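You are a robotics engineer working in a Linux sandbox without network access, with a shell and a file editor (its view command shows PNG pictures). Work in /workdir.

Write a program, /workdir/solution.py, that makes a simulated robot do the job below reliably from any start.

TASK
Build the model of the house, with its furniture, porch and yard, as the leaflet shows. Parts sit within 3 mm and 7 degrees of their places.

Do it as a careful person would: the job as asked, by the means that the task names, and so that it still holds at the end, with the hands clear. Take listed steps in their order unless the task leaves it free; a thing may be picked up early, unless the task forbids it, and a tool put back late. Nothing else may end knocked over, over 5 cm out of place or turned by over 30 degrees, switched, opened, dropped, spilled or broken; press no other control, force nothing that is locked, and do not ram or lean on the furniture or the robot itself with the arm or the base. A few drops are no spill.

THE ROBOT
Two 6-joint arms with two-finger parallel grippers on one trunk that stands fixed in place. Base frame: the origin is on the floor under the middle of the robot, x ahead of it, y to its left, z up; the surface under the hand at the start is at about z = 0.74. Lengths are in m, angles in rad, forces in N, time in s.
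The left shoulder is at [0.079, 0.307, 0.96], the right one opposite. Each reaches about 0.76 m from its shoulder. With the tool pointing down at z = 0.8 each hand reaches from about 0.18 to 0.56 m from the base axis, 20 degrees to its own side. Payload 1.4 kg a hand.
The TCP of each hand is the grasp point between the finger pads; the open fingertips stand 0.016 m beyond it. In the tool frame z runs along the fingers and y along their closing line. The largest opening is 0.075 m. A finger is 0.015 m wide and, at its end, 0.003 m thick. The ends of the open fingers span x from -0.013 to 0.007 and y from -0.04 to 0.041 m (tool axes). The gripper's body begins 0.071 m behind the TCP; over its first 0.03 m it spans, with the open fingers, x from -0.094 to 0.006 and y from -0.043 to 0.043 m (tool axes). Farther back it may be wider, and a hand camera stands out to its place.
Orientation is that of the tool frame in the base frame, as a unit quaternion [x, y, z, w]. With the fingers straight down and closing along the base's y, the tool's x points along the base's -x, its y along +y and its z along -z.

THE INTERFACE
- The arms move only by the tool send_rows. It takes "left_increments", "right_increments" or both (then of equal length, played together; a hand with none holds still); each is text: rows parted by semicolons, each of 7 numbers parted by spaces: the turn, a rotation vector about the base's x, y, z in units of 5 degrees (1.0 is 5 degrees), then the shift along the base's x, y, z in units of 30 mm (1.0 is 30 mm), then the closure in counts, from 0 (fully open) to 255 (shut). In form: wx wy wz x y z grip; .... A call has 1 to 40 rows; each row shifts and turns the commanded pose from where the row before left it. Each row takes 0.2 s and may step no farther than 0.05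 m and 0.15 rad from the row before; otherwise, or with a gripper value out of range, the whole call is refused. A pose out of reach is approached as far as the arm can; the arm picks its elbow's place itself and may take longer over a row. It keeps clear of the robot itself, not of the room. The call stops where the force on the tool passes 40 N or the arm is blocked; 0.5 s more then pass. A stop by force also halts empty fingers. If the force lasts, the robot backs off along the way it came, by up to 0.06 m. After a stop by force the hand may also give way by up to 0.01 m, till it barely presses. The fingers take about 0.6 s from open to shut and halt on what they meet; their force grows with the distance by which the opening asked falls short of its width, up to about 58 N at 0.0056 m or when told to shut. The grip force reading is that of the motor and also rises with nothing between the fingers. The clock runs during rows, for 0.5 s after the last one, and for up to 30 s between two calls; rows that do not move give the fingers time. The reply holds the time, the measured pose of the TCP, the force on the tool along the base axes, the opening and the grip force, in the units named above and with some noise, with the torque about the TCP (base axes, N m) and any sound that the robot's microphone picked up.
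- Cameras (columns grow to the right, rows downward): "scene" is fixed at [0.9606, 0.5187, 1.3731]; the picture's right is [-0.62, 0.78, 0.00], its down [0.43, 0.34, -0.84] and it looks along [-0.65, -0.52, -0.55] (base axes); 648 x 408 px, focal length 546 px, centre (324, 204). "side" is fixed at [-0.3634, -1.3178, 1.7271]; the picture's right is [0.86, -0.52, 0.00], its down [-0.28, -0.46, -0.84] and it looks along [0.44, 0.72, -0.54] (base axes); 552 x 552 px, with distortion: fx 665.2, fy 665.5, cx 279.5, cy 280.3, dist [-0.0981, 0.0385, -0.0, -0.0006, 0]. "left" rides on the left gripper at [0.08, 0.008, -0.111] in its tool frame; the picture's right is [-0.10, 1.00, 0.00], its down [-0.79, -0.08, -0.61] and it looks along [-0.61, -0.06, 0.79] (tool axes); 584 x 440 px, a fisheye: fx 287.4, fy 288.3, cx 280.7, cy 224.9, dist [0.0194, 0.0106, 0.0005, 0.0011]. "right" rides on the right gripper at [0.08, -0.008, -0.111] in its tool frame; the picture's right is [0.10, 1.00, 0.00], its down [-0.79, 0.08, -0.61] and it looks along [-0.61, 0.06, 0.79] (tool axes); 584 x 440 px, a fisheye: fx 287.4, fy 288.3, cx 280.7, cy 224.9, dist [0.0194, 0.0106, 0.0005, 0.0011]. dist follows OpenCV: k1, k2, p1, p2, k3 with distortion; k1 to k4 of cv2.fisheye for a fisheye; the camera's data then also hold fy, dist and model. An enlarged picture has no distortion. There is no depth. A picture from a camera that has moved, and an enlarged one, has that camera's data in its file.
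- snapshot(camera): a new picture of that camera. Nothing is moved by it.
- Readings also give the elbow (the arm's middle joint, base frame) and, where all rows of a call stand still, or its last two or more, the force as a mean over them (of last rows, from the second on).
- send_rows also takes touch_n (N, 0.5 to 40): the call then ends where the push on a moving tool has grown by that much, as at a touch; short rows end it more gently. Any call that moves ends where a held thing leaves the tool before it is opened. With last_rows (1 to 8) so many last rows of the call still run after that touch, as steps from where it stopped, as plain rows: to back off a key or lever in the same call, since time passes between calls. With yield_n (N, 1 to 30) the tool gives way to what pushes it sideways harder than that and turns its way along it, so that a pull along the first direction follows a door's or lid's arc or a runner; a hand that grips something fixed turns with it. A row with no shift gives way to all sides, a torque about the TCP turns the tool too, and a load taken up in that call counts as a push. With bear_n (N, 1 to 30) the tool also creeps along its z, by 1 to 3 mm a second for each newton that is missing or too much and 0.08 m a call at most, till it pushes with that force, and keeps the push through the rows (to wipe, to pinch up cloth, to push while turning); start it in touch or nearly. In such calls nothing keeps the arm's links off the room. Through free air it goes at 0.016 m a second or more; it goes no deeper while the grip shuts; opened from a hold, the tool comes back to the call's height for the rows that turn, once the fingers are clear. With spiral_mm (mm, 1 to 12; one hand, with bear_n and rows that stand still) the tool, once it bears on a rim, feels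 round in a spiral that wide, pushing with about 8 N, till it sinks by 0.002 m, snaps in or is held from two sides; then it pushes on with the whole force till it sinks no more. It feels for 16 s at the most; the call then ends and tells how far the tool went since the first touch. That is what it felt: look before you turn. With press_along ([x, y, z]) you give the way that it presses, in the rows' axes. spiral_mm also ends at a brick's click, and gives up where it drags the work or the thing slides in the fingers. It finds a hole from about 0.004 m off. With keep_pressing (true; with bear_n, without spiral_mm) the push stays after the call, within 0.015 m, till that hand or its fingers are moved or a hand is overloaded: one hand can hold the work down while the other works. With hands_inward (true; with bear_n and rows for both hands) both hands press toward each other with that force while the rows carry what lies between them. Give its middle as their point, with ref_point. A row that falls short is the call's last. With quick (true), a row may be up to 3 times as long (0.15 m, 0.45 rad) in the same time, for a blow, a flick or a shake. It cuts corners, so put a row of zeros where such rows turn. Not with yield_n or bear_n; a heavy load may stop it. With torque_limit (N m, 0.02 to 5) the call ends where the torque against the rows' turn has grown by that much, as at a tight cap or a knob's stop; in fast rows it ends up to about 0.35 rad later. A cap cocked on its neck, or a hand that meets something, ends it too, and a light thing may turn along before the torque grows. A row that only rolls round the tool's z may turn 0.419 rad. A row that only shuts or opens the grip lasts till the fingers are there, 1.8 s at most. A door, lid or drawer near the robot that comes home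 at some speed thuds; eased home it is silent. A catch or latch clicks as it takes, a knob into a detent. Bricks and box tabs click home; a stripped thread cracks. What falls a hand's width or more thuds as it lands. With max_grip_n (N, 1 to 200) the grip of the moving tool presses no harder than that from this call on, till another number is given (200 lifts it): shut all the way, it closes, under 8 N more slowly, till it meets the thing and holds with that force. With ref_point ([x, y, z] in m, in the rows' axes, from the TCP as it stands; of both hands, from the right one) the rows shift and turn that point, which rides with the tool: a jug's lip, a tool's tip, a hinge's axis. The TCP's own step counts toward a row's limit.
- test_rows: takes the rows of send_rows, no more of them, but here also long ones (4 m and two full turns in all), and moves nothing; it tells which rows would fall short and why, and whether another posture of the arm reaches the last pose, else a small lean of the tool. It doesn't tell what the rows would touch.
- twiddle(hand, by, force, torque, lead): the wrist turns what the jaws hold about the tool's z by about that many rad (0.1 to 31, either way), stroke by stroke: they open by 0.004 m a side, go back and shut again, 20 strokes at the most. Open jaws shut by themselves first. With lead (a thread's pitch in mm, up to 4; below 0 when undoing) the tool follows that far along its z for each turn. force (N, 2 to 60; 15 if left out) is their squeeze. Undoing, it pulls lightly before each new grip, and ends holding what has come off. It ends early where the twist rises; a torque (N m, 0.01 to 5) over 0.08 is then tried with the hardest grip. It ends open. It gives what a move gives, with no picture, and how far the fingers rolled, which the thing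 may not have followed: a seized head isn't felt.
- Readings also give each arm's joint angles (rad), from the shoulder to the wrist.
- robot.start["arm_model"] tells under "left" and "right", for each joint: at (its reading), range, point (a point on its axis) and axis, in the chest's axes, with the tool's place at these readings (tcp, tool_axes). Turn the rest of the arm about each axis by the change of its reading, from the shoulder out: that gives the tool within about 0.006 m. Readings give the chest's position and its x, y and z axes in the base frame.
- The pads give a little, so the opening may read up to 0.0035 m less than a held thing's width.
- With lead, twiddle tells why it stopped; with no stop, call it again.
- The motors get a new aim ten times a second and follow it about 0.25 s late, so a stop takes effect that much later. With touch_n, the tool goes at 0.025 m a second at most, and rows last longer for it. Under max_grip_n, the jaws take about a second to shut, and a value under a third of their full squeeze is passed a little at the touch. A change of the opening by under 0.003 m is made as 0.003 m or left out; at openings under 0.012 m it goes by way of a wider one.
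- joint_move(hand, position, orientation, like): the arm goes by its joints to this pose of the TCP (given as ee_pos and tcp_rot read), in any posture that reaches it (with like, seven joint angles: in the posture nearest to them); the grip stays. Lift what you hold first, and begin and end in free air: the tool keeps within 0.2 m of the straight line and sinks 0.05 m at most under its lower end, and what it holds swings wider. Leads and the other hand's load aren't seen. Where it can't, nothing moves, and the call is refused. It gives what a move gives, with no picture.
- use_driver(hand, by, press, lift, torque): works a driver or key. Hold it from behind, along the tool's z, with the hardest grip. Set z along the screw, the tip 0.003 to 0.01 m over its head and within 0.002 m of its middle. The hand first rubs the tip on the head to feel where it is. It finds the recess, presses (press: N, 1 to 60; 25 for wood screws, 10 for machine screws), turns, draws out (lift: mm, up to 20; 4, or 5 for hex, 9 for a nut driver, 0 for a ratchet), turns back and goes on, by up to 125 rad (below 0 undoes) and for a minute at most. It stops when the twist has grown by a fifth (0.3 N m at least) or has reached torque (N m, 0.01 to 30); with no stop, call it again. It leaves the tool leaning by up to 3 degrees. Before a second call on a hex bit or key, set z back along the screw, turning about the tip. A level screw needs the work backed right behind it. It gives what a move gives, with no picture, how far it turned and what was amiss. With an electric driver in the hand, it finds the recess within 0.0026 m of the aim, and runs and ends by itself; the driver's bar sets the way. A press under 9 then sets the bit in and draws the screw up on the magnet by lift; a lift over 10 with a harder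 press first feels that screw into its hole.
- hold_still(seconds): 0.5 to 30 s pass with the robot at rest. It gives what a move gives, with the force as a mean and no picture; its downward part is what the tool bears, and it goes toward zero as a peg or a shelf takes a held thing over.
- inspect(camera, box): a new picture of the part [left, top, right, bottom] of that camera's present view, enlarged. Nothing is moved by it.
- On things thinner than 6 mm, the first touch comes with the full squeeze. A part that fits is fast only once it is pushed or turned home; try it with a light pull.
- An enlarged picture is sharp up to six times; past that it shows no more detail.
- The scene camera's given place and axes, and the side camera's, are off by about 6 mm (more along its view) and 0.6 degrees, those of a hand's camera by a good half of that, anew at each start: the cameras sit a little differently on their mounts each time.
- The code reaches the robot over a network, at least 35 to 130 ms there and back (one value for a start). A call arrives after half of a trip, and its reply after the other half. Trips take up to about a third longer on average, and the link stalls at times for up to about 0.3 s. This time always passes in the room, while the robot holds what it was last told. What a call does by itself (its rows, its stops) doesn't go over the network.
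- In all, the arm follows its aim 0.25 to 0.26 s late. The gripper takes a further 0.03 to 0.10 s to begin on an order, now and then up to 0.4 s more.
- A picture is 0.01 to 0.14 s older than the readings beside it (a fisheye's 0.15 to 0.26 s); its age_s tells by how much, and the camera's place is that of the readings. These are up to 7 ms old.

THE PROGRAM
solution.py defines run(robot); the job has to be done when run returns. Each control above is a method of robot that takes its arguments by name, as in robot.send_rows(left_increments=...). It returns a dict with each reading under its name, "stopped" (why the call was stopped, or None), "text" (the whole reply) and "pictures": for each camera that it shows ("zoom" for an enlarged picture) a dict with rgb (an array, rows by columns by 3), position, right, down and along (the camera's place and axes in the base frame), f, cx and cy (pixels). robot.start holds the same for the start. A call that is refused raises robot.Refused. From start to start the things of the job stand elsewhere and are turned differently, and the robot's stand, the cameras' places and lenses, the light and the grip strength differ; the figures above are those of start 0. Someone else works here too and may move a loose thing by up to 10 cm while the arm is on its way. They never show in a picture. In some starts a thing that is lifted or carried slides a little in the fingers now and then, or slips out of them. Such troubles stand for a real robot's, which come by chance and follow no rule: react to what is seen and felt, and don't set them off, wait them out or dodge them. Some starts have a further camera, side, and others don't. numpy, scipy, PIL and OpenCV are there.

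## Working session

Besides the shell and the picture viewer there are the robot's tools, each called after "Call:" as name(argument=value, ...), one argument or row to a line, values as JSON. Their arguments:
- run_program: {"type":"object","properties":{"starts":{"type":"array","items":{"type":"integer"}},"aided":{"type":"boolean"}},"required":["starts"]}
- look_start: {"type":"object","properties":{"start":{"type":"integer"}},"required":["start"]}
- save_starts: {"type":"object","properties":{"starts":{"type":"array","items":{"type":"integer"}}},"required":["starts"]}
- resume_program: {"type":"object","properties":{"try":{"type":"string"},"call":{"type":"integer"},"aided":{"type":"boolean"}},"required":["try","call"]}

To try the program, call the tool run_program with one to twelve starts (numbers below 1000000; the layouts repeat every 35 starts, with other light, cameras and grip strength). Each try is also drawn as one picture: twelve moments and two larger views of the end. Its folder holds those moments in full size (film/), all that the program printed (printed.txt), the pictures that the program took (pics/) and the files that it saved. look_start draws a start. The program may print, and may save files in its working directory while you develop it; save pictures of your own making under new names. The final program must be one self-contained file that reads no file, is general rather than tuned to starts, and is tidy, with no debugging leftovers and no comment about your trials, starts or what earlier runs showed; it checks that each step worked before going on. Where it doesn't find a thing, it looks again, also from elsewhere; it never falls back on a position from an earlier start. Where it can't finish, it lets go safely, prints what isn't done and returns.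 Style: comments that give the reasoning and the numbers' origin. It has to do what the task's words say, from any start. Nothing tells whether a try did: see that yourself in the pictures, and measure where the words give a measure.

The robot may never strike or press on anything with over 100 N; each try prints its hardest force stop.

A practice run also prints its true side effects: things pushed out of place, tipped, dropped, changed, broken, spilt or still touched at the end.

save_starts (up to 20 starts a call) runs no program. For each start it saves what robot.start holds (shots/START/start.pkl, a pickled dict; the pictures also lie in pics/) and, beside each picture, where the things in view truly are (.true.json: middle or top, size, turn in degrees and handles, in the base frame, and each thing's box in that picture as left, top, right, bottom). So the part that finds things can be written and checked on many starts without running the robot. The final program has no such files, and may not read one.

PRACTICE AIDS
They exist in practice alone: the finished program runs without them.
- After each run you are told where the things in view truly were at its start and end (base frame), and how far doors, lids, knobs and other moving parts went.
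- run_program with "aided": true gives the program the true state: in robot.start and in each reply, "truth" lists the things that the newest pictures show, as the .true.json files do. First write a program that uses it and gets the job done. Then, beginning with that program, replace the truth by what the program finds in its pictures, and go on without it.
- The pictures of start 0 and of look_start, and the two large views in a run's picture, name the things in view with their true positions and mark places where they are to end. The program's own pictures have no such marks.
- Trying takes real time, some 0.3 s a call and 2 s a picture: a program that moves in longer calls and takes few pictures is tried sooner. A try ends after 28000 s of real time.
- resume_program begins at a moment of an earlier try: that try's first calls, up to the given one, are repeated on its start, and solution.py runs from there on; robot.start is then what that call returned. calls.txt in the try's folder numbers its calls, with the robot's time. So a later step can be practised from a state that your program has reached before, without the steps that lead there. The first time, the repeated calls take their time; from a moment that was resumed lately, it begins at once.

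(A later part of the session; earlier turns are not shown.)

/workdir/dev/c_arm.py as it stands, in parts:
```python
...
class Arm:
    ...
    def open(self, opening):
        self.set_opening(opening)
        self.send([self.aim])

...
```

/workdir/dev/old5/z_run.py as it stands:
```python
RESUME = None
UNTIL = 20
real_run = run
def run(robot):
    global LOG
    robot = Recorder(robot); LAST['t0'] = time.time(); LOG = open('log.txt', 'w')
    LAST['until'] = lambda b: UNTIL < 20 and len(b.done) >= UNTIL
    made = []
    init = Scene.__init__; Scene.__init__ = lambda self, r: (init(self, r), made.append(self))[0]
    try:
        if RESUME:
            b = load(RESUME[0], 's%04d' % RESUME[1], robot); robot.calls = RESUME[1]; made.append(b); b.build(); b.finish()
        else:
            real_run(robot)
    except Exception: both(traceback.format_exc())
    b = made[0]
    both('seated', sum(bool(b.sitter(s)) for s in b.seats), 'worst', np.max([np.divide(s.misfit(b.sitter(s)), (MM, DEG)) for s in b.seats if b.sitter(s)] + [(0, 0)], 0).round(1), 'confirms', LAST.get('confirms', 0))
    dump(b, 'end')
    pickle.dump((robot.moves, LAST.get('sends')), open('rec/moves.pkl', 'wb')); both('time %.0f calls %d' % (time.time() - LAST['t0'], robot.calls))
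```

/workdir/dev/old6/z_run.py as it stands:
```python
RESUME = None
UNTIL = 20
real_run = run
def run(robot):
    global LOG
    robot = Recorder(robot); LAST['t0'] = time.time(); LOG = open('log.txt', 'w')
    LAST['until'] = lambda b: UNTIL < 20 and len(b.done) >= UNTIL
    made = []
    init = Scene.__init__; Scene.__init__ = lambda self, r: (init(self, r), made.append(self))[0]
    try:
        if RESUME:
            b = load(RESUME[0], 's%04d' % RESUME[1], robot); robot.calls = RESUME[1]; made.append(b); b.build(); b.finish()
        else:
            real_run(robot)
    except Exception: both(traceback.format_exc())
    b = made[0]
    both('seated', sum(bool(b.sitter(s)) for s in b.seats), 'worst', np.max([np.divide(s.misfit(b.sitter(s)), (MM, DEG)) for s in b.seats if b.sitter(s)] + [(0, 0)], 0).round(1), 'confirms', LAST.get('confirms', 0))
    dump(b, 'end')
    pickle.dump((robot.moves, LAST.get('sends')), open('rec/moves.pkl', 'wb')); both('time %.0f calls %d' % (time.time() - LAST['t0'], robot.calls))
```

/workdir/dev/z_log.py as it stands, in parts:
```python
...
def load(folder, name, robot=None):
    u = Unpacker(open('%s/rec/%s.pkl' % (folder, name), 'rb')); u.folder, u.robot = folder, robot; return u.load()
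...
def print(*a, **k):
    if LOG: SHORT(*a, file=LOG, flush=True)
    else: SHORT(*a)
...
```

View /workdir/runs/028_start62/film.png

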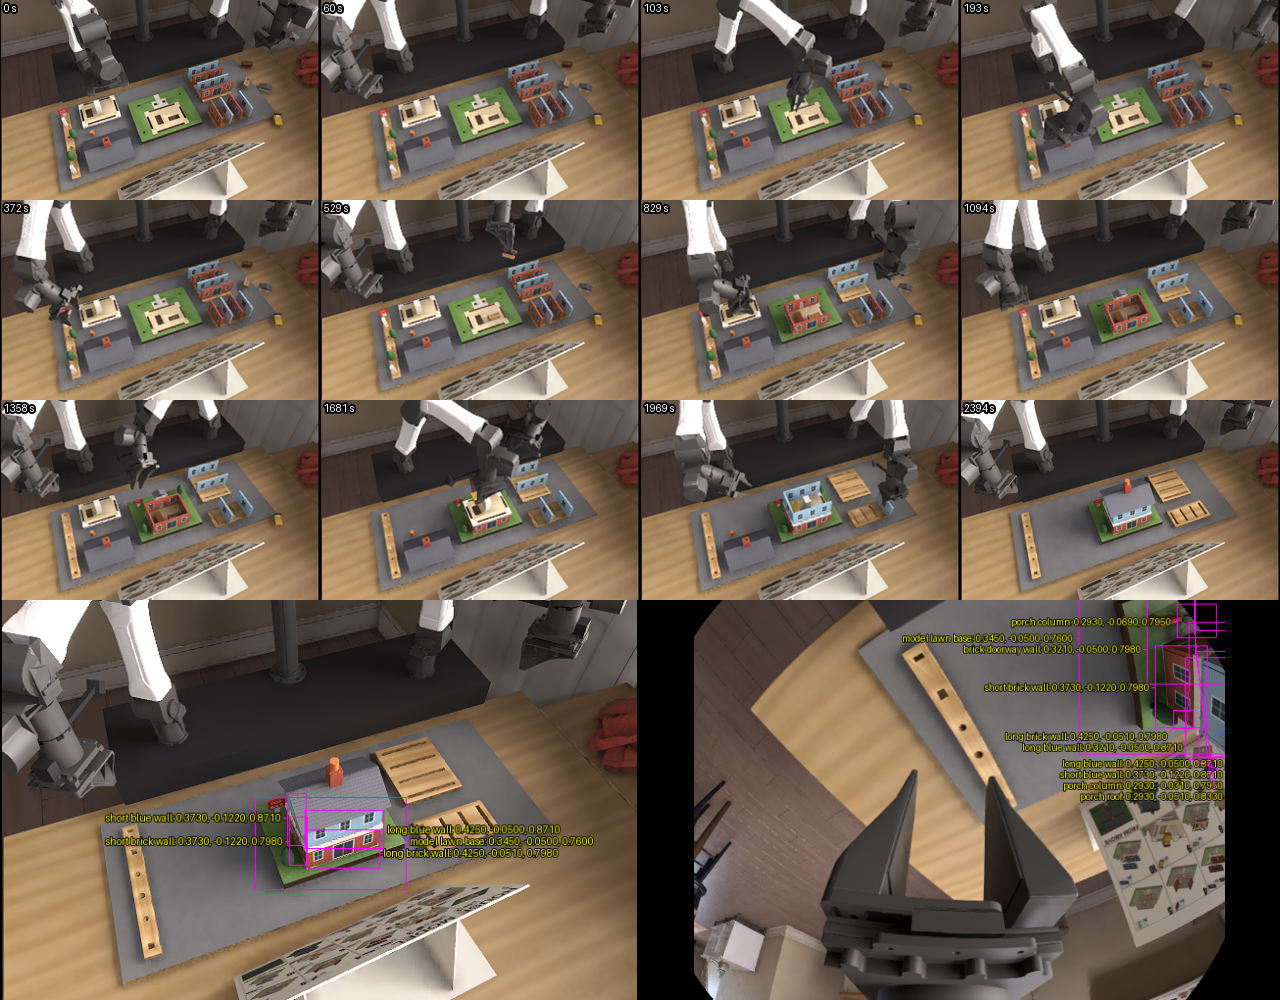

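```bash
cd /workdir/dev; cat > c8.py <<'E'
import pickle,sys,glob,numpy as np
np.set_printoptions(precision=2,suppress=True,linewidth=200)
for run,c in zip(sys.argv[1::2],sys.argv[2::2]):
    moves,sends=pickle.load(open(glob.glob('/workdir/runs/%s*'%run)[0]+'/rec/moves.pkl','rb'))
    name,k,r=moves[int(c)-1]
    print(run,name,len(list(k.values())[0].split(';'))); print('\n'.join(l[:300] for l in r['text'].split('\n') if 'reach' in l or 'meet' in l))
    h='left' if 'left_increments' in k else 'right'
    print(moves[int(c)-2][2][h+'_joint angles'], r[h+'_joint angles'])
E
python3 c8.py 028_start51 204 028_start60 139 028_start62 508; ./lg 028_start51 196 208 | cut -c1-170; ./lg 028_start60 132 142 | cut -c1-170;  ./lg 028_start62 500 512 | cut -c1-170
```

```text
028_start51 send_rows 38
right hand out of reach, approached as far as the arm can: row 23 (row 23: the arm would meet the other arm; short by 0.006 m and 0.035 rad)
[-0.6, -0.051, 0.0, 1.841, 1.306, 1.569, 0.0] [0.469, -0.26, 0.0, 2.033, 1.326, 2.023, 0.735]
028_start60 send_rows 34
right hand out of reach, approached as far as the arm can: row 31 (row 31: the arm would meet the other arm; short by 0.007 m and 0.035 rad)
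[-0.595, -0.038, 0.0, 1.845, 1.299, 1.567, 0.002] [0.325, 0.134, 0.0, 2.107, 0.696, 0.822, -1.199]
028_start62 send_rows 16
right hand out of reach, approached as far as the arm can: row 8 (row 8: the arm would meet the other arm; short by 0.005 m and 0.0 rad)
  m53 c196 p[86] ok 0.4s lawn_base 0.65/84 doorway_w 0.65/64 | cam[0 0.1 -0.1 -0.4 0 0 ] doorway_w[-0.1 0.1 0 0.3 -0.2 0.5]
   glide c197 38 [0 -0.2 -0.1 0.3 0 0.5] lead [1 2 8 -9 0 -1] F [0 0 1]
   fix c198 3 [0 -0.1 -0.1 -0.4 0.7 -0.1] lead [4 2 3 -5 1 1] F [-4 2 1]
   shut 5.3 32.7 [0.1 -0.1 0.1 0.1 -0.2 0.1]
   glide c200 19 [-0.1 0.1 -0.2 -0.2 -0.2 0 ] lead [2 -7 -3 4 1 -2] F [-3 1 -1]
STEP c200 t488 mem 906
 PUT c200 left doorway_w seat (360.8 -96.1 771.2 yaw -91.9 lean 0.0) lean 10
   travel left 3 11.9s [0.2 0.1 0.2 0.5 0.8 1 ]
TROUBLE c204 step 3 the right arm stopped: a pose was out of reach
STEP c205 t515 mem 906
 PUT c205 left doorway_w seat (360.8 -96.1 771.2 yaw -91.9 lean 0.0) lean 10
   travel left 3 7.0s [0 0 0.2 -0.2 -0.3 -0.8]
   travel right 3 21.3s [-1.2 0.2 -0.1 -0.4 -3.9 -1.9]
   fixed 0.72 [0 0.1 0 0.4 0.3 -2.1]
   fixed 0.72 [0 0 0 0 0 -0.1]
   glide c132 38 [-0.1 0.1 0 -0.7 0 0.1] lead [2 1 6 -4 1 6] F [0 0 2]
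   fix c133 2 [-0.1 0.1 0 -0.1 0.1 0.8] lead [2 1 7 -7 2 8] F [0 1 1]
   shut 25.2 31.3 [0.2 0.1 0.3 -1.3 0 -1.5]
   glide c135 19 [0 -0.3 -0.1 1 -0.1 0.7] lead [0 -9 -3 7 0 1] F [0 0 0]
STEP c135 t409 mem 906
 PUT c135 left table SPOT (294.5 41.8 778.5 yaw -63.3 lean 0.0) lean 10
   travel left 3 6.5s [0.1 0 -0.2 0.1 -0.5 -0.3]
TROUBLE c139 step 2 the right arm stopped: a pose was out of reach
STEP c140 t420 mem 906
 PUT c140 left table SPOT (304.3 52.6 778.5 yaw 141.5 lean 0.0) lean 10
   travel left 3 7.0s [-0.3 -0.1 -0.3 0 -0.4 1.9]
   travel right 1 4.2s [-0.6 0.4 0.4 0.1 -0.7 -2.3]
   fixed 0.72 [-0.1 0 0 0 1.8 0 ]
   fixed 0.72 [0 0 0 0 0 0.1]
   glide c500 20 [0.1 0.1 -0.1 -1.3 0.3 0 ] lead [-4 1 -10 3 -5 -10] F [0 0 -1]
STEP c500 t1083 mem 906
 PUT c500 right tree seat (271.2 61.9 771.3 yaw -90.2 lean 0.1) lean 0
   travel right 3 12.2s [0 0.3 -0.2 -0.2 1 -0.1]
   travel left 1 4.0s [-0.3 0 0.2 2 -1 0.3]
   fixed 0.71 [0 -0.3 0.2 -2.7 1.9 2.9]
   fixed 0.71 [0 0 0 0 0.1 0 ]
  m101 c507 p[194, 195, 196] ok 6.9s lawn_base 0.74/471 tree 0.70/143 | cam[-0.1 0.1 0.1 0.4 -0.1 -1 ] cam[0 0 -0.1 0.3 -1.1 0.4] cam[0.1 0 -0.2 -0.8 -3.9 -0.6] tree[0 -0
     rel [-0.7 0.1 -0.2 -1.2 0.7 92.8]
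TROUBLE c508 step 11 the right arm stopped: a pose was out of reach
STEP c509 t1114 mem 906
 confirm doorway_w (311.7 -39.8 770.9 yaw 89.9 lean 0.3)
   travel right 3 10.1s [0.2 0.1 0.1 -0.7 -0.2 -0.4]Traceback (most recent call last):
  File "/workdir/dev/c8.py", line 8, in <module>
    print(moves[int(c)-2][2][h+'_joint angles'], r[h+'_joint angles'])
          ~~~~~~~~~~~~~~~~~~^^^^^^^^^^^^^^^^^^^
KeyError: 'right_joint angles'
```

```bash
cd /workdir; ls; ls dev; wc -l dev/[a-h]_*.py dev/z_*.py; cat dev/mk; cat dev/z_run.py; ls runs
```

```text
dev
pics
runs
shots
solution.py
start0
v
a1.py
a2.py
a3.py
a4.py
a5.py
a6.py
a7.py
a8.py
a9.py
a_geom.py
b1.py
b2.py
b3.py
b4.py
b5.py
b6.py
b7.py
b8.py
b_parts.py
bm.py
bm2.py
bm_cases.pkl
c1.py
c2.py
c3.py
c4.py
c5.py
c6.py
c7.py
c8.py
c_arm.py
d_fit.py
e7.pkl
e_find.py
ed.py
f_plan.py
g_eyes.py
h_build.py
j1.py
j2.py
j3.py
j4.py
j5.py
lg
mk
mount1.pkl
mv.py
n.py
ntools.py
old
old2
old5
old6
old7
old8
old9
old_g_eyes.txt
p1.py
p2.py
p3.py
p4.py
p5.py
p6.py
p7.py
pl
rec
sf.py
t1.py
t2.py
u1.py
u2.py
u3.py
u4.py
u5.py
u6.py
u7.py
u8.py
u9.py
v1.py
v2.py
v3.py
v4.py
v5.py
v6.py
v7.py
v8.py
v9.py
w1.py
w2.py
w3.py
w4.py
w5.py
w6.py
w7.py
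w8.py
x1.py
x2.py
y1.py
y2.py
y3.py
y4.py
y5.py
z_exp.py
z_log.py
z_run.py
   320 dev/a_geom.py
   188 dev/b_parts.py
   358 dev/c_arm.py
   266 dev/d_fit.py
   219 dev/e_find.py
   291 dev/f_plan.py
   472 dev/g_eyes.py
   480 dev/h_build.py
    31 dev/z_exp.py
   183 dev/z_log.py
    20 dev/z_run.py
  2828 total
#!/bin/sh
cd /workdir/dev; cat a_geom.py b_parts.py c_arm.py d_fit.py e_find.py f_plan.py g_eyes.py $(ls h_build.py 2>/dev/null) z_log.py ${1:-z_run.py} > ../solution.py; python3 -m pyflakes ../solution.py 2>/dev/null; python3 -c "exec(compile(open('../solution.py').read(),'s','exec'),{'__name__':'sol'})"
RESUME = None
UNTIL = 20
MOST = 2000
real_run = run
def run(robot):
    global LOG
    robot = Recorder(robot); LAST['t0'] = time.time(); LOG = open('log.txt', 'w')
    LAST['until'] = lambda b: UNTIL < 20 and len(b.done) >= UNTIL or robot.calls > MOST
    made = []
    init = Scene.__init__; Scene.__init__ = lambda self, r: (init(self, r), made.append(self))[0]
    try:
        if RESUME:
            b = load(RESUME[0], 's%04d' % RESUME[1], robot); robot.calls = RESUME[1]; made.append(b); b.build(); b.finish()
        else:
            real_run(robot)
    except Exception: both(traceback.format_exc())
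    b = made[0]
    both('seated', sum(bool(b.sitter(s)) for s in b.seats), 'worst', np.max([np.divide(s.misfit(b.sitter(s)), (MM, DEG)) for s in b.seats if b.sitter(s)] + [(0, 0)], 0).round(1), 'confirms', LAST.get('confirms', 0))
    dump(b, 'end')
    pickle.dump((robot.moves, LAST.get('sends')), open('rec/moves.pkl', 'wb')); both('time %.0f calls %d mem %d' % (time.time() - LAST['t0'], robot.calls, peak()))
003_start9
004_start0
005_start0
006_start1
007_start1
008_start1
009_start1
010_start1
011_start1
012_start1
012_start19
012_start2
013_start1
014_start37
014_start41
014_start45
014_start54
015_start0
016_start0
017_start0
018_start0
019_start0
020_start0
020_start5
020_start6
021_start0
022_start0
022_start5
022_start6
022_start9
023_start0
023_start5
023_start6
023_start9
024_start0
024_start5
024_start6
024_start9
025_start0
025_start11
025_start13
025_start19
025_start2
025_start20
025_start4
025_start5
026_start10
026_start15
026_start23
026_start28
026_start3
026_start33
026_start35
026_start46
026_start55
026_start7
026_start8
026_start89
027_start36
027_start44
027_start47
027_start49
027_start51
027_start58
027_start68
027_start76
028_start49
028_start51
028_start52
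028_start53
028_start56
028_start57
028_start59
028_start60
028_start61
028_start62
```

Call:
run_program(
  starts=[29,30,31,32,34,43,72,124,90,80],
)

```text
start 29: the program ran to its end; ended at 2324 s after 978 calls; force stops 0; side effects: none; picture: runs/029_start29/film.png
truly, at the start (base frame, m): model lawn base middle [0.337, -0.052, 0.76], turned 94.0 degrees; brick doorway wall middle [0.245, 0.2, 0.788], turned -90.0 degrees; long brick wall middle [0.335, 0.2, 0.788], turned -90.0 degrees; short brick wall middle [0.44, 0.135, 0.788], turned 0.0 degrees; short brick wall middle [0.44, 0.225, 0.788], turned 0.0 degrees; long blue wall middle [0.2, 0.2, 0.788], turned -90.0 degrees; long blue wall middle [0.29, 0.2, 0.788], turned -90.0 degrees; short blue wall middle [0.44, 0.18, 0.788], turned 0.0 degrees; short blue wall middle [0.44, 0.27, 0.788], turned 0.0 degrees; tiny dining table middle [0.242, 0.34, 0.764], turned 48.0 degrees; tiny sofa middle [0.357, 0.428, 0.755], turned 39.0 degrees; tiny bed middle [0.45, 0.317, 0.764], turned -141.0 degrees; porch column middle [0.47, -0.44, 0.785], turned -90.0 degrees; porch column middle [0.26, -0.44, 0.785], turned -90.0 degrees; porch roof middle [0.535, 0.381, 0.752], turned -79.0 degrees; model tree middle [0.315, -0.44, 0.786], turned -90.0 degrees
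truly, at the end (base frame, m): model lawn base middle [0.337, -0.052, 0.76], turned 94.0 degrees; brick doorway wall middle [0.361, -0.051, 0.798], turned -86.0 degrees; long brick wall middle [0.257, -0.058, 0.798], turned -86.0 degrees; short brick wall middle [0.305, 0.018, 0.798], turned 4.0 degrees; short brick wall middle [0.314, -0.126, 0.798], turned 4.0 degrees; long blue wall middle [0.257, -0.057, 0.871], turned -86.0 degrees; long blue wall middle [0.361, -0.05, 0.871], turned -86.0 degrees; short blue wall middle [0.304, 0.019, 0.871], turned 4.0 degrees; short blue wall middle [0.314, -0.125, 0.871], turned 4.0 degrees; tiny sofa middle [0.299, -0.083, 0.778], turned 94.0 degrees; porch column middle [0.39, -0.067, 0.795], turned 4.0 degrees; porch column middle [0.388, -0.03, 0.795], turned -86.0 degrees; porch roof middle [0.389, -0.049, 0.833], turned -86.0 degrees; model tree middle [0.268, 0.052, 0.796], turned -16.0 degrees; model tree middle [0.41, -0.148, 0.796], turned -64.0 degrees; tiny yard sign middle [0.401, 0.041, 0.787], turned -86.0 degrees
TROUBLE c606 step 14 the left arm has no free way
TROUBLE c606 step 14 the left arm has no free way
TROUBLE c606 step 14 the left arm has no free way
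seated 20 worst [1.4 3.2] confirms 14
time 2196 calls 978 mem 905

start 30: the program ran to its end; ended at 2394 s after 1002 calls; force stops 0; side effects: none; picture: runs/029_start30/film.png
truly, at the start (base frame, m): model lawn base middle [0.345, -0.05, 0.76], turned -90.0 degrees; brick doorway wall middle [0.245, 0.2, 0.788], turned -90.0 degrees; long brick wall middle [0.335, 0.2, 0.788], turned -90.0 degrees; short brick wall middle [0.44, 0.135, 0.788], turned 0.0 degrees; short brick wall middle [0.44, 0.225, 0.788], turned 0.0 degrees; long blue wall middle [0.2, 0.2, 0.788], turned -90.0 degrees; long blue wall middle [0.29, 0.2, 0.788], turned -90.0 degrees; short blue wall middle [0.44, 0.18, 0.788], turned 0.0 degrees; short blue wall middle [0.44, 0.27, 0.788], turned 0.0 degrees; tiny dining table middle [0.229, 0.408, 0.762], turned 175.0 degrees; tiny sofa middle [0.38, 0.408, 0.762], turned 127.0 degrees; tiny bed middle [0.474, 0.343, 0.764], turned -141.0 degrees; porch column middle [0.47, -0.44, 0.785], turned -90.0 degrees; porch column middle [0.26, -0.44, 0.785], turned -90.0 degrees; porch roof middle [0.303, 0.382, 0.761], turned -95.0 degrees; model tree middle [0.315, -0.44, 0.786], turned -90.0 degrees
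truly, at the end (base frame, m): model lawn base middle [0.345, -0.05, 0.76], turned -90.0 degrees; brick doorway wall middle [0.321, -0.05, 0.798], turned -90.0 degrees; long brick wall middle [0.425, -0.051, 0.798], turned -90.0 degrees; short brick wall middle [0.373, -0.122, 0.798], turned 0.0 degrees; short brick wall middle [0.373, 0.022, 0.798], turned 0.0 degrees; long blue wall middle [0.425, -0.05, 0.871], turned -90.0 degrees; long blue wall middle [0.321, -0.05, 0.871], turned -90.0 degrees; short blue wall middle [0.374, -0.123, 0.871], turned 0.0 degrees; short blue wall middle [0.373, 0.021, 0.871], turned 0.0 degrees; tiny dining table middle [0.373, -0.082, 0.778], turned 90.0 degrees; tiny sofa middle [0.385, -0.022, 0.778], turned -90.0 degrees; tiny bed middle [0.374, -0.092, 0.851], turned -90.0 degrees; porch column middle [0.293, -0.069, 0.795], turned 90.0 degrees; porch column middle [0.293, -0.031, 0.795], turned 90.0 degrees; porch roof middle [0.293, -0.05, 0.833], turned -90.0 degrees; model tree middle [0.279, 0.05, 0.796], turned -42.0 degrees
 RESEAT c472 sign 2.5 6.0
TROUBLE c922 step 20 the chimney pot does not show before the right hand
seated 20 worst [1.3 2.4] confirms 13
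time 2297 calls 1002 mem 905

start 31: the program ran to its end; ended at 2412 s after 1006 calls; force stops 0; side effects: none; picture: runs/029_start31/film.png
truly, at the start (base frame, m): model lawn base middle [0.38, -0.096, 0.76], turned -90.0 degrees; brick doorway wall middle [0.281, 0.154, 0.788], turned -90.0 degrees; long brick wall middle [0.371, 0.154, 0.788], turned -90.0 degrees; short brick wall middle [0.475, 0.088, 0.788], turned 0.0 degrees; short brick wall middle [0.476, 0.178, 0.788], turned 0.0 degrees; long blue wall middle [0.236, 0.154, 0.788], turned -90.0 degrees; long blue wall middle [0.326, 0.154, 0.788], turned -90.0 degrees; short blue wall middle [0.476, 0.133, 0.788], turned 0.0 degrees; short blue wall middle [0.476, 0.223, 0.788], turned 0.0 degrees; tiny dining table middle [0.274, 0.27, 0.764], turned -151.0 degrees; tiny sofa middle [0.438, 0.39, 0.755], turned 159.0 degrees; tiny bed middle [0.489, 0.29, 0.764], turned 120.0 degrees; porch column middle [0.503, -0.487, 0.785], turned -90.0 degrees; porch column middle [0.293, -0.486, 0.785], turned -90.0 degrees; porch roof middle [0.32, 0.367, 0.759], turned 140.0 degrees; model tree middle [0.348, -0.486, 0.786], turned -90.0 degrees
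truly, at the end (base frame, m): model lawn base middle [0.38, -0.096, 0.76], turned -90.0 degrees; brick doorway wall middle [0.355, -0.096, 0.798], turned -90.0 degrees; long brick wall middle [0.46, -0.096, 0.798], turned -90.0 degrees; short brick wall middle [0.408, -0.169, 0.798], turned 0.0 degrees; short brick wall middle [0.408, -0.025, 0.798], turned 0.0 degrees; long blue wall middle [0.46, -0.096, 0.871], turned -90.0 degrees; long blue wall middle [0.356, -0.096, 0.871], turned -90.0 degrees; short blue wall middle [0.408, -0.168, 0.871], turned 0.0 degrees; short blue wall middle [0.407, -0.025, 0.871], turned 0.0 degrees; tiny dining table middle [0.408, -0.128, 0.778], turned -90.0 degrees; tiny sofa middle [0.419, -0.068, 0.778], turned -90.0 degrees; porch column middle [0.328, -0.115, 0.795], turned 90.0 degrees; porch column middle [0.328, -0.077, 0.795], turned 90.0 degrees; porch roof middle [0.328, -0.097, 0.833], turned 90.0 degrees; model tree middle [0.314, 0.004, 0.796], turned 44.0 degrees; model tree middle [0.441, -0.205, 0.796], turned -180.0 degrees
seated 20 worst [1.9 2.6] confirms 14
time 2270 calls 1006 mem 904

start 32: the program ran to its end; ended at 2281 s after 994 calls; force stops 0; side effects: none; picture: runs/029_start32/film.png
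truly, at the start (base frame, m): model lawn base middle [0.349, -0.051, 0.76], turned -90.0 degrees; brick doorway wall middle [0.248, 0.199, 0.788], turned -90.0 degrees; long brick wall middle [0.338, 0.199, 0.788], turned -90.0 degrees; short brick wall middle [0.443, 0.134, 0.788], turned 0.0 degrees; short brick wall middle [0.443, 0.224, 0.788], turned 0.0 degrees; long blue wall middle [0.203, 0.199, 0.788], turned -90.0 degrees; long blue wall middle [0.293, 0.199, 0.788], turned -90.0 degrees; short blue wall middle [0.443, 0.179, 0.788], turned 0.0 degrees; short blue wall middle [0.443, 0.269, 0.788], turned 0.0 degrees; tiny dining table middle [0.218, 0.334, 0.764], turned -90.0 degrees; tiny sofa middle [0.295, 0.312, 0.764], turned -33.0 degrees; tiny bed middle [0.341, 0.42, 0.759], turned 134.0 degrees; porch column middle [0.474, -0.441, 0.785], turned -90.0 degrees; porch column middle [0.264, -0.441, 0.785], turned -90.0 degrees; porch roof middle [0.445, 0.383, 0.761], turned -27.0 degrees; model tree middle [0.319, -0.441, 0.786], turned -90.0 degrees
truly, at the end (base frame, m): model lawn base middle [0.349, -0.051, 0.76], turned -90.0 degrees; brick doorway wall middle [0.324, -0.051, 0.798], turned -90.0 degrees; long brick wall middle [0.429, -0.051, 0.798], turned -90.0 degrees; short brick wall middle [0.376, -0.123, 0.798], turned 0.0 degrees; short brick wall middle [0.376, 0.021, 0.798], turned 0.0 degrees; long blue wall middle [0.429, -0.051, 0.871], turned -90.0 degrees; long blue wall middle [0.325, -0.05, 0.871], turned -90.0 degrees; short blue wall middle [0.377, -0.122, 0.871], turned 0.0 degrees; short blue wall middle [0.377, 0.022, 0.871], turned 0.0 degrees; tiny dining table middle [0.377, -0.083, 0.778], turned 90.0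 degrees; tiny sofa middle [0.389, -0.023, 0.778], turned -90.0 degrees; tiny bed middle [0.377, -0.092, 0.851], turned -90.0 degrees; porch column middle [0.296, -0.07, 0.795], turned 0.0 degrees; porch column middle [0.296, -0.032, 0.795], turned 90.0 degrees; porch roof middle [0.297, -0.051, 0.833], turned -90.0 degrees; model tree middle [0.283, 0.049, 0.796], turned -48.0 degrees
TROUBLE c162 step 2 the left arm stopped: a pose was out of reach
seated 20 worst [2.3 3.1] confirms 10
time 2126 calls 994 mem 894

start 34: the program ran to its end; ended at 2163 s after 949 calls; force stops 0; side effects: none; picture: runs/029_start34/film.png
truly, at the start (base frame, m): model lawn base middle [0.345, -0.1, 0.76], turned -90.0 degrees; brick doorway wall middle [0.245, 0.15, 0.788], turned -90.0 degrees; long brick wall middle [0.335, 0.15, 0.788], turned -90.0 degrees; short brick wall middle [0.44, 0.085, 0.788], turned 0.0 degrees; short brick wall middle [0.44, 0.175, 0.788], turned 0.0 degrees; long blue wall middle [0.2, 0.15, 0.788], turned -90.0 degrees; long blue wall middle [0.29, 0.15, 0.788], turned -90.0 degrees; short blue wall middle [0.44, 0.13, 0.788], turned 0.0 degrees; short blue wall middle [0.44, 0.22, 0.788], turned 0.0 degrees; tiny dining table middle [0.24, 0.366, 0.76], turned -174.0 degrees; tiny sofa middle [0.37, 0.288, 0.764], turned 82.0 degrees; tiny bed middle [0.336, 0.39, 0.755], turned 152.0 degrees; porch column middle [0.47, -0.49, 0.785], turned -90.0 degrees; porch column middle [0.26, -0.49, 0.785], turned -90.0 degrees; porch roof middle [0.495, 0.338, 0.761], turned -123.0 degrees; model tree middle [0.314, -0.467, 0.782], turned -118.0 degrees
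truly, at the end (base frame, m): model lawn base middle [0.345, -0.1, 0.76], turned -90.0 degrees; brick doorway wall middle [0.321, -0.1, 0.798], turned -90.0 degrees; long brick wall middle [0.425, -0.1, 0.798], turned -90.0 degrees; short brick wall middle [0.373, -0.172, 0.798], turned 0.0 degrees; short brick wall middle [0.373, -0.028, 0.798], turned 0.0 degrees; long blue wall middle [0.425, -0.1, 0.871], turned -90.0 degrees; long blue wall middle [0.321, -0.101, 0.871], turned -90.0 degrees; short blue wall middle [0.373, -0.173, 0.871], turned 0.0 degrees; short blue wall middle [0.374, -0.029, 0.871], turned 0.0 degrees; tiny dining table middle [0.373, -0.132, 0.778], turned 90.0 degrees; tiny sofa middle [0.385, -0.072, 0.778], turned -91.0 degrees; tiny bed middle [0.374, -0.143, 0.851], turned -90.0 degrees; porch column middle [0.293, -0.119, 0.795], turned 90.0 degrees; porch column middle [0.293, -0.081, 0.795], turned 90.0 degrees; porch roof middle [0.293, -0.101, 0.833], turned -89.0 degrees; model tree middle [0.279, 0.0, 0.796], turned 3.0 degrees
seated 20 worst [1.7 2.5] confirms 10
time 2009 calls 949 mem 907

start 43: the program ran to its end; ended at 2288 s after 975 calls; force stops 0; side effects: none; picture: runs/029_start43/film.png
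truly, at the start (base frame, m): model lawn base middle [0.345, -0.1, 0.76], turned -90.0 degrees; brick doorway wall middle [0.245, 0.15, 0.788], turned -90.0 degrees; long brick wall middle [0.335, 0.15, 0.788], turned -90.0 degrees; short brick wall middle [0.44, 0.085, 0.788], turned 0.0 degrees; short brick wall middle [0.44, 0.175, 0.788], turned 0.0 degrees; long blue wall middle [0.2, 0.15, 0.788], turned -90.0 degrees; long blue wall middle [0.29, 0.15, 0.788], turned -90.0 degrees; short blue wall middle [0.44, 0.13, 0.788], turned 0.0 degrees; short blue wall middle [0.44, 0.22, 0.788], turned 0.0 degrees; tiny dining table middle [0.244, 0.336, 0.764], turned -38.0 degrees; tiny sofa middle [0.3, 0.29, 0.764], turned -90.0 degrees; tiny bed middle [0.536, 0.344, 0.755], turned -152.0 degrees; porch column middle [0.47, -0.49, 0.785], turned -90.0 degrees; porch column middle [0.26, -0.49, 0.785], turned -90.0 degrees; porch roof middle [0.414, 0.386, 0.752], turned -45.0 degrees; model tree middle [0.315, -0.49, 0.786], turned -90.0 degrees
truly, at the end (base frame, m): model lawn base middle [0.345, -0.1, 0.76], turned -90.0 degrees; brick doorway wall middle [0.321, -0.1, 0.798], turned -90.0 degrees; long brick wall middle [0.425, -0.1, 0.798], turned -90.0 degrees; short brick wall middle [0.373, -0.172, 0.798], turned 0.0 degrees; short brick wall middle [0.373, -0.028, 0.798], turned 0.0 degrees; long blue wall middle [0.425, -0.101, 0.871], turned -90.0 degrees; long blue wall middle [0.321, -0.101, 0.871], turned -90.0 degrees; short blue wall middle [0.373, -0.173, 0.871], turned 0.0 degrees; short blue wall middle [0.373, -0.029, 0.871], turned 0.0 degrees; tiny dining table middle [0.373, -0.132, 0.778], turned -90.0 degrees; tiny sofa middle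 [0.385, -0.072, 0.778], turned -90.0 degrees; tiny bed middle [0.373, -0.143, 0.851], turned -90.0 degrees; porch column middle [0.293, -0.119, 0.795], turned 90.0 degrees; porch column middle [0.293, -0.081, 0.795], turned 0.0 degrees; porch roof middle [0.293, -0.1, 0.833], turned -90.0 degrees; model tree middle [0.279, 0.0, 0.796], turned 67.0 degrees
seated 20 worst [1.9 3.7] confirms 14
time 2123 calls 975 mem 893

start 72: the program ran to its end; ended at 2272 s after 969 calls; force stops 0; side effects: none; picture: runs/029_start72/film.png
truly, at the start (base frame, m): model lawn base middle [0.315, -0.026, 0.76], turned 89.0 degrees; brick doorway wall middle [0.245, 0.2, 0.788], turned -90.0 degrees; long brick wall middle [0.335, 0.2, 0.788], turned -90.0 degrees; short brick wall middle [0.44, 0.135, 0.788], turned 0.0 degrees; short brick wall middle [0.44, 0.225, 0.788], turned 0.0 degrees; long blue wall middle [0.2, 0.2, 0.788], turned -90.0 degrees; long blue wall middle [0.29, 0.2, 0.788], turned -90.0 degrees; short blue wall middle [0.44, 0.18, 0.788], turned 0.0 degrees; short blue wall middle [0.44, 0.27, 0.788], turned 0.0 degrees; tiny dining table middle [0.245, 0.427, 0.753], turned 68.0 degrees; tiny sofa middle [0.316, 0.378, 0.764], turned -40.0 degrees; tiny bed middle [0.407, 0.44, 0.755], turned 161.0 degrees; porch column middle [0.47, -0.44, 0.785], turned -90.0 degrees; porch column middle [0.26, -0.44, 0.785], turned -90.0 degrees; porch roof middle [0.507, 0.326, 0.761], turned 28.0 degrees; model tree middle [0.315, -0.44, 0.786], turned -90.0 degrees
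truly, at the end (base frame, m): model lawn base middle [0.315, -0.026, 0.76], turned 89.0 degrees; brick doorway wall middle [0.339, -0.027, 0.798], turned -91.0 degrees; long brick wall middle [0.235, -0.025, 0.798], turned -91.0 degrees; short brick wall middle [0.289, 0.046, 0.798], turned -1.0 degrees; short brick wall middle [0.285, -0.098, 0.798], turned -1.0 degrees; long blue wall middle [0.235, -0.025, 0.871], turned -91.0 degrees; long blue wall middle [0.34, -0.027, 0.871], turned -91.0 degrees; short blue wall middle [0.289, 0.046, 0.871], turned -1.0 degrees; short blue wall middle [0.286, -0.097, 0.871], turned -1.0 degrees; tiny sofa middle [0.274, -0.053, 0.778], turned 89.0 degrees; tiny bed middle [0.288, 0.016, 0.851], turned 89.0 degrees; porch column middle [0.366, -0.046, 0.795], turned -1.0 degrees; porch column middle [0.367, -0.008, 0.795], turned -91.0 degrees; porch roof middle [0.366, -0.027, 0.833], turned -91.0 degrees; model tree middle [0.255, 0.083, 0.796], turned 18.0 degrees; model tree middle [0.379, -0.128, 0.796], turned -158.0 degrees
TROUBLE c824 step 19 the roof does not show before the right hand
seated 20 worst [1.3 2.6] confirms 13
time 2116 calls 969 mem 890

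start 124: the program ran to its end; ended at 2383 s after 1009 calls; force stops 0; side effects: none; picture: runs/029_start124/film.png
truly, at the start (base frame, m): model lawn base middle [0.367, -0.028, 0.76], turned 175.0 degrees; brick doorway wall middle [0.245, 0.2, 0.788], turned -90.0 degrees; long brick wall middle [0.335, 0.2, 0.788], turned -90.0 degrees; short brick wall middle [0.44, 0.135, 0.788], turned 0.0 degrees; short brick wall middle [0.44, 0.225, 0.788], turned 0.0 degrees; long blue wall middle [0.2, 0.2, 0.788], turned -90.0 degrees; long blue wall middle [0.29, 0.2, 0.788], turned -90.0 degrees; short blue wall middle [0.44, 0.18, 0.788], turned 0.0 degrees; short blue wall middle [0.44, 0.27, 0.788], turned 0.0 degrees; tiny dining table middle [0.215, 0.335, 0.764], turned -90.0 degrees; tiny sofa middle [0.501, 0.434, 0.752], turned 173.0 degrees; tiny bed middle [0.409, 0.387, 0.764], turned -156.0 degrees; porch column middle [0.47, -0.44, 0.785], turned -90.0 degrees; porch column middle [0.26, -0.44, 0.785], turned -90.0 degrees; porch roof middle [0.488, 0.348, 0.761], turned -153.0 degrees; model tree middle [0.309, -0.408, 0.782], turned 80.0 degrees
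truly, at the end (base frame, m): model lawn base middle [0.367, -0.028, 0.76], turned 175.0 degrees; brick doorway wall middle [0.369, -0.004, 0.798], turned -5.0 degrees; long brick wall middle [0.36, -0.108, 0.798], turned -5.0 degrees; short brick wall middle [0.293, -0.05, 0.798], turned -95.0 degrees; short brick wall middle [0.437, -0.062, 0.798], turned -95.0 degrees; long blue wall middle [0.36, -0.108, 0.871], turned 175.0 degrees; long blue wall middle [0.369, -0.004, 0.871], turned -5.0 degrees; short blue wall middle [0.293, -0.05, 0.871], turned -95.0 degrees; short blue wall middle [0.437, -0.062, 0.871], turned -95.0 degrees; tiny dining table middle [0.333, -0.053, 0.778], turned 175.0 degrees; tiny sofa middle [0.392, -0.07, 0.778], turned 175.0 degrees; tiny bed middle [0.323, -0.053, 0.851], turned 175.0 degrees; porch column middle [0.39, 0.022, 0.795], turned -5.0 degrees; porch column middle [0.352, 0.025, 0.795], turned -5.0 degrees; porch roof middle [0.371, 0.024, 0.833], turned -5.0 degrees; model tree middle [0.472, 0.03, 0.796], turned 76.0 degrees
  !! call 471 stopped in row 7 (left hand): the held thing left the tool; the commanded pose is now the measured one []
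TROUBLE c471 step 9 the left arm stopped: stopped in row 7 (left hand): the held thing left the tool; the commanded pose is now the measured one
seated 20 worst [1.  2.9] confirms 12
time 2237 calls 1009 mem 892

start 90: the program ran to its end; ended at 2579 s after 1068 calls; force stops 0; side effects: none; picture: runs/029_start90/film.png
truly, at the start (base frame, m): model lawn base middle [0.345, -0.05, 0.76], turned -90.0 degrees; brick doorway wall middle [0.245, 0.2, 0.788], turned -90.0 degrees; long brick wall middle [0.335, 0.2, 0.788], turned -90.0 degrees; short brick wall middle [0.44, 0.135, 0.788], turned 0.0 degrees; short brick wall middle [0.44, 0.225, 0.788], turned 0.0 degrees; long blue wall middle [0.2, 0.2, 0.788], turned -90.0 degrees; long blue wall middle [0.29, 0.2, 0.788], turned -90.0 degrees; short blue wall middle [0.44, 0.18, 0.788], turned 0.0 degrees; short blue wall middle [0.44, 0.27, 0.788], turned 0.0 degrees; tiny dining table middle [0.215, 0.335, 0.764], turned -90.0 degrees; tiny sofa middle [0.469, 0.435, 0.752], turned 50.0 degrees; tiny bed middle [0.483, 0.301, 0.764], turned -95.0 degrees; porch column middle [0.47, -0.44, 0.785], turned -90.0 degrees; porch column middle [0.26, -0.44, 0.785], turned -90.0 degrees; porch roof middle [0.34, 0.437, 0.752], turned -128.0 degrees; model tree middle [0.316, -0.413, 0.782], turned -126.0 degrees
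truly, at the end (base frame, m): model lawn base middle [0.345, -0.05, 0.76], turned -90.0 degrees; brick doorway wall middle [0.321, -0.05, 0.798], turned -90.0 degrees; long brick wall middle [0.425, -0.051, 0.798], turned -90.0 degrees; short brick wall middle [0.373, -0.122, 0.798], turned 0.0 degrees; short brick wall middle [0.373, 0.022, 0.798], turned 0.0 degrees; long blue wall middle [0.426, -0.051, 0.871], turned -90.0 degrees; long blue wall middle [0.321, -0.051, 0.871], turned -90.0 degrees; short blue wall middle [0.373, -0.122, 0.871], turned 0.0 degrees; short blue wall middle [0.373, 0.022, 0.871], turned 0.0 degrees; tiny dining table middle [0.373, -0.082, 0.778], turned 90.0 degrees; tiny sofa middle [0.385, -0.023, 0.778], turned -90.0 degrees; tiny bed middle [0.374, -0.092, 0.851], turned -90.0 degrees; porch column middle [0.293, -0.069, 0.795], turned 90.0 degrees; porch column middle [0.293, -0.031, 0.795], turned 0.0 degrees; porch roof middle [0.293, -0.051, 0.833], turned 90.0 degrees; model tree middle [0.279, 0.05, 0.796], turned -29.0 degrees
 RESEAT c499 sign 2.2 6.2
 RESEAT c931 long_blue 4.8 7.5
seated 20 worst [1.9 2.7] confirms 16
time 2347 calls 1068 mem 891

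start 80: the program ran to its end; ended at 2533 s after 1135 calls; force stops 0; side effects: none; picture: runs/029_start80/film.png
truly, at the start (base frame, m): model lawn base middle [0.445, -0.1, 0.76], turned -90.0 degrees; brick doorway wall middle [0.345, 0.15, 0.788], turned -90.0 degrees; long brick wall middle [0.435, 0.15, 0.788], turned -90.0 degrees; short brick wall middle [0.54, 0.085, 0.788], turned 0.0 degrees; short brick wall middle [0.54, 0.175, 0.788], turned 0.0 degrees; long blue wall middle [0.3, 0.15, 0.788], turned -90.0 degrees; long blue wall middle [0.39, 0.15, 0.788], turned -90.0 degrees; short blue wall middle [0.54, 0.13, 0.788], turned 0.0 degrees; short blue wall middle [0.54, 0.22, 0.788], turned 0.0 degrees; tiny dining table middle [0.315, 0.285, 0.764], turned -90.0 degrees; tiny sofa middle [0.379, 0.359, 0.761], turned -97.0 degrees; tiny bed middle [0.585, 0.38, 0.755], turned -50.0 degrees; porch column middle [0.57, -0.49, 0.785], turned -90.0 degrees; porch column middle [0.36, -0.49, 0.785], turned -90.0 degrees; porch roof middle [0.608, 0.265, 0.761], turned -36.0 degrees; model tree middle [0.418, -0.46, 0.782], turned 0.0 degrees
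truly, at the end (base frame, m): model lawn base middle [0.445, -0.1, 0.76], turned -90.0 degrees; brick doorway wall middle [0.421, -0.1, 0.798], turned -90.0 degrees; long brick wall middle [0.525, -0.1, 0.798], turned -90.0 degrees; short brick wall middle [0.473, -0.172, 0.798], turned 0.0 degrees; short brick wall middle [0.473, -0.028, 0.798], turned 0.0 degrees; long blue wall middle [0.525, -0.101, 0.871], turned -90.0 degrees; long blue wall middle [0.421, -0.101, 0.871], turned -90.0 degrees; short blue wall middle [0.473, -0.173, 0.871], turned 0.0 degrees; short blue wall middle [0.474, -0.029, 0.871], turned 0.0 degrees; tiny dining table middle [0.473, -0.132, 0.778], turned 90.0 degrees; tiny sofa middle [0.485, -0.072, 0.778], turned -90.0 degrees; tiny bed middle [0.474, -0.143, 0.851], turned -90.0 degrees; porch column middle [0.393, -0.119, 0.795], turned -1.0 degrees; porch column middle [0.393, -0.081, 0.795], turned 0.0 degrees; porch roof middle [0.393, -0.101, 0.833], turned -90.0 degrees; model tree middle [0.379, 0.0, 0.796], turned -154.0 degrees
 RESEAT c641 long_bric 4.3 7.0
 RESEAT c983 long_blue 4.8 7.4
 RESEAT c1012 upper_flo 1.5 0.3
seated 20 worst [1.6 2.5] confirms 14
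time 2461 calls 1135 mem 892
```

View /workdir/runs/029_start124/film.png

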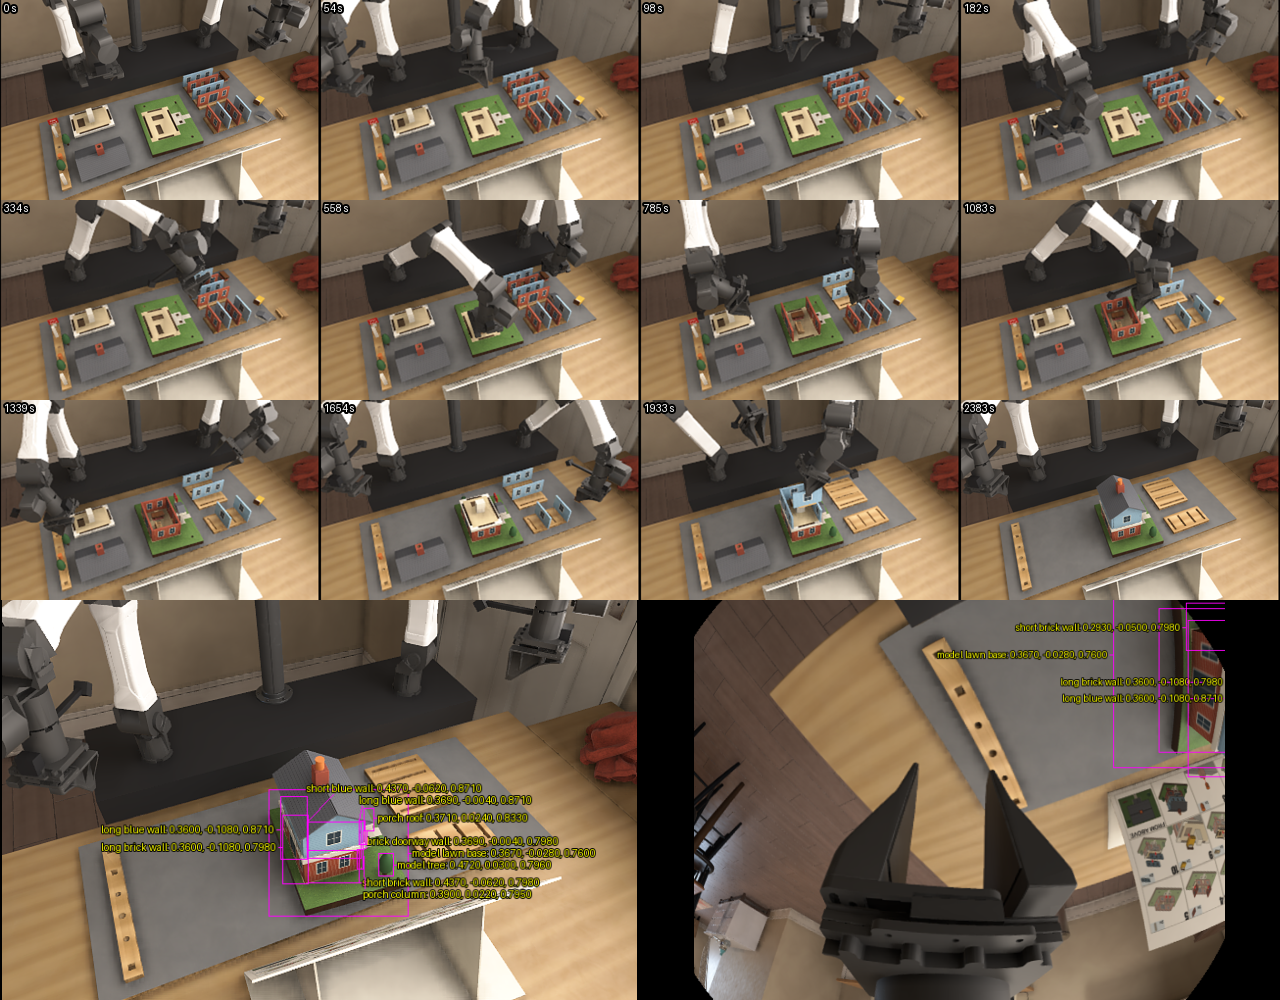

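```bash
cd /workdir; ls runs/029_start124 runs/029_start124/film; cat runs/029_start124/printed.txt | tail -5; ls runs/029_start124/pics | tail -8
```

```text
runs/029_start124:
calls.txt
film
film.png
log.txt
pics
printed.txt
rec
solution.py

runs/029_start124/film:
00_0s.png
01_54s.png
02_98s.png
03_182s.png
04_334s.png
05_558s.png
06_785s.png
07_1083s.png
08_1339s.png
09_1654s.png
10_1933s.png
11_2383s.png
  !! call 471 stopped in row 7 (left hand): the held thing left the tool; the commanded pose is now the measured one []
TROUBLE c471 step 9 the left arm stopped: stopped in row 7 (left hand): the held thing left the tool; the commanded pose is now the measured one
seated 20 worst [1.  2.9] confirms 12
time 2237 calls 1009 mem 892
990_right.json
990_right.png
993_right.json
993_right.png
996_left.json
996_left.png
998_left.json
998_left.png
```

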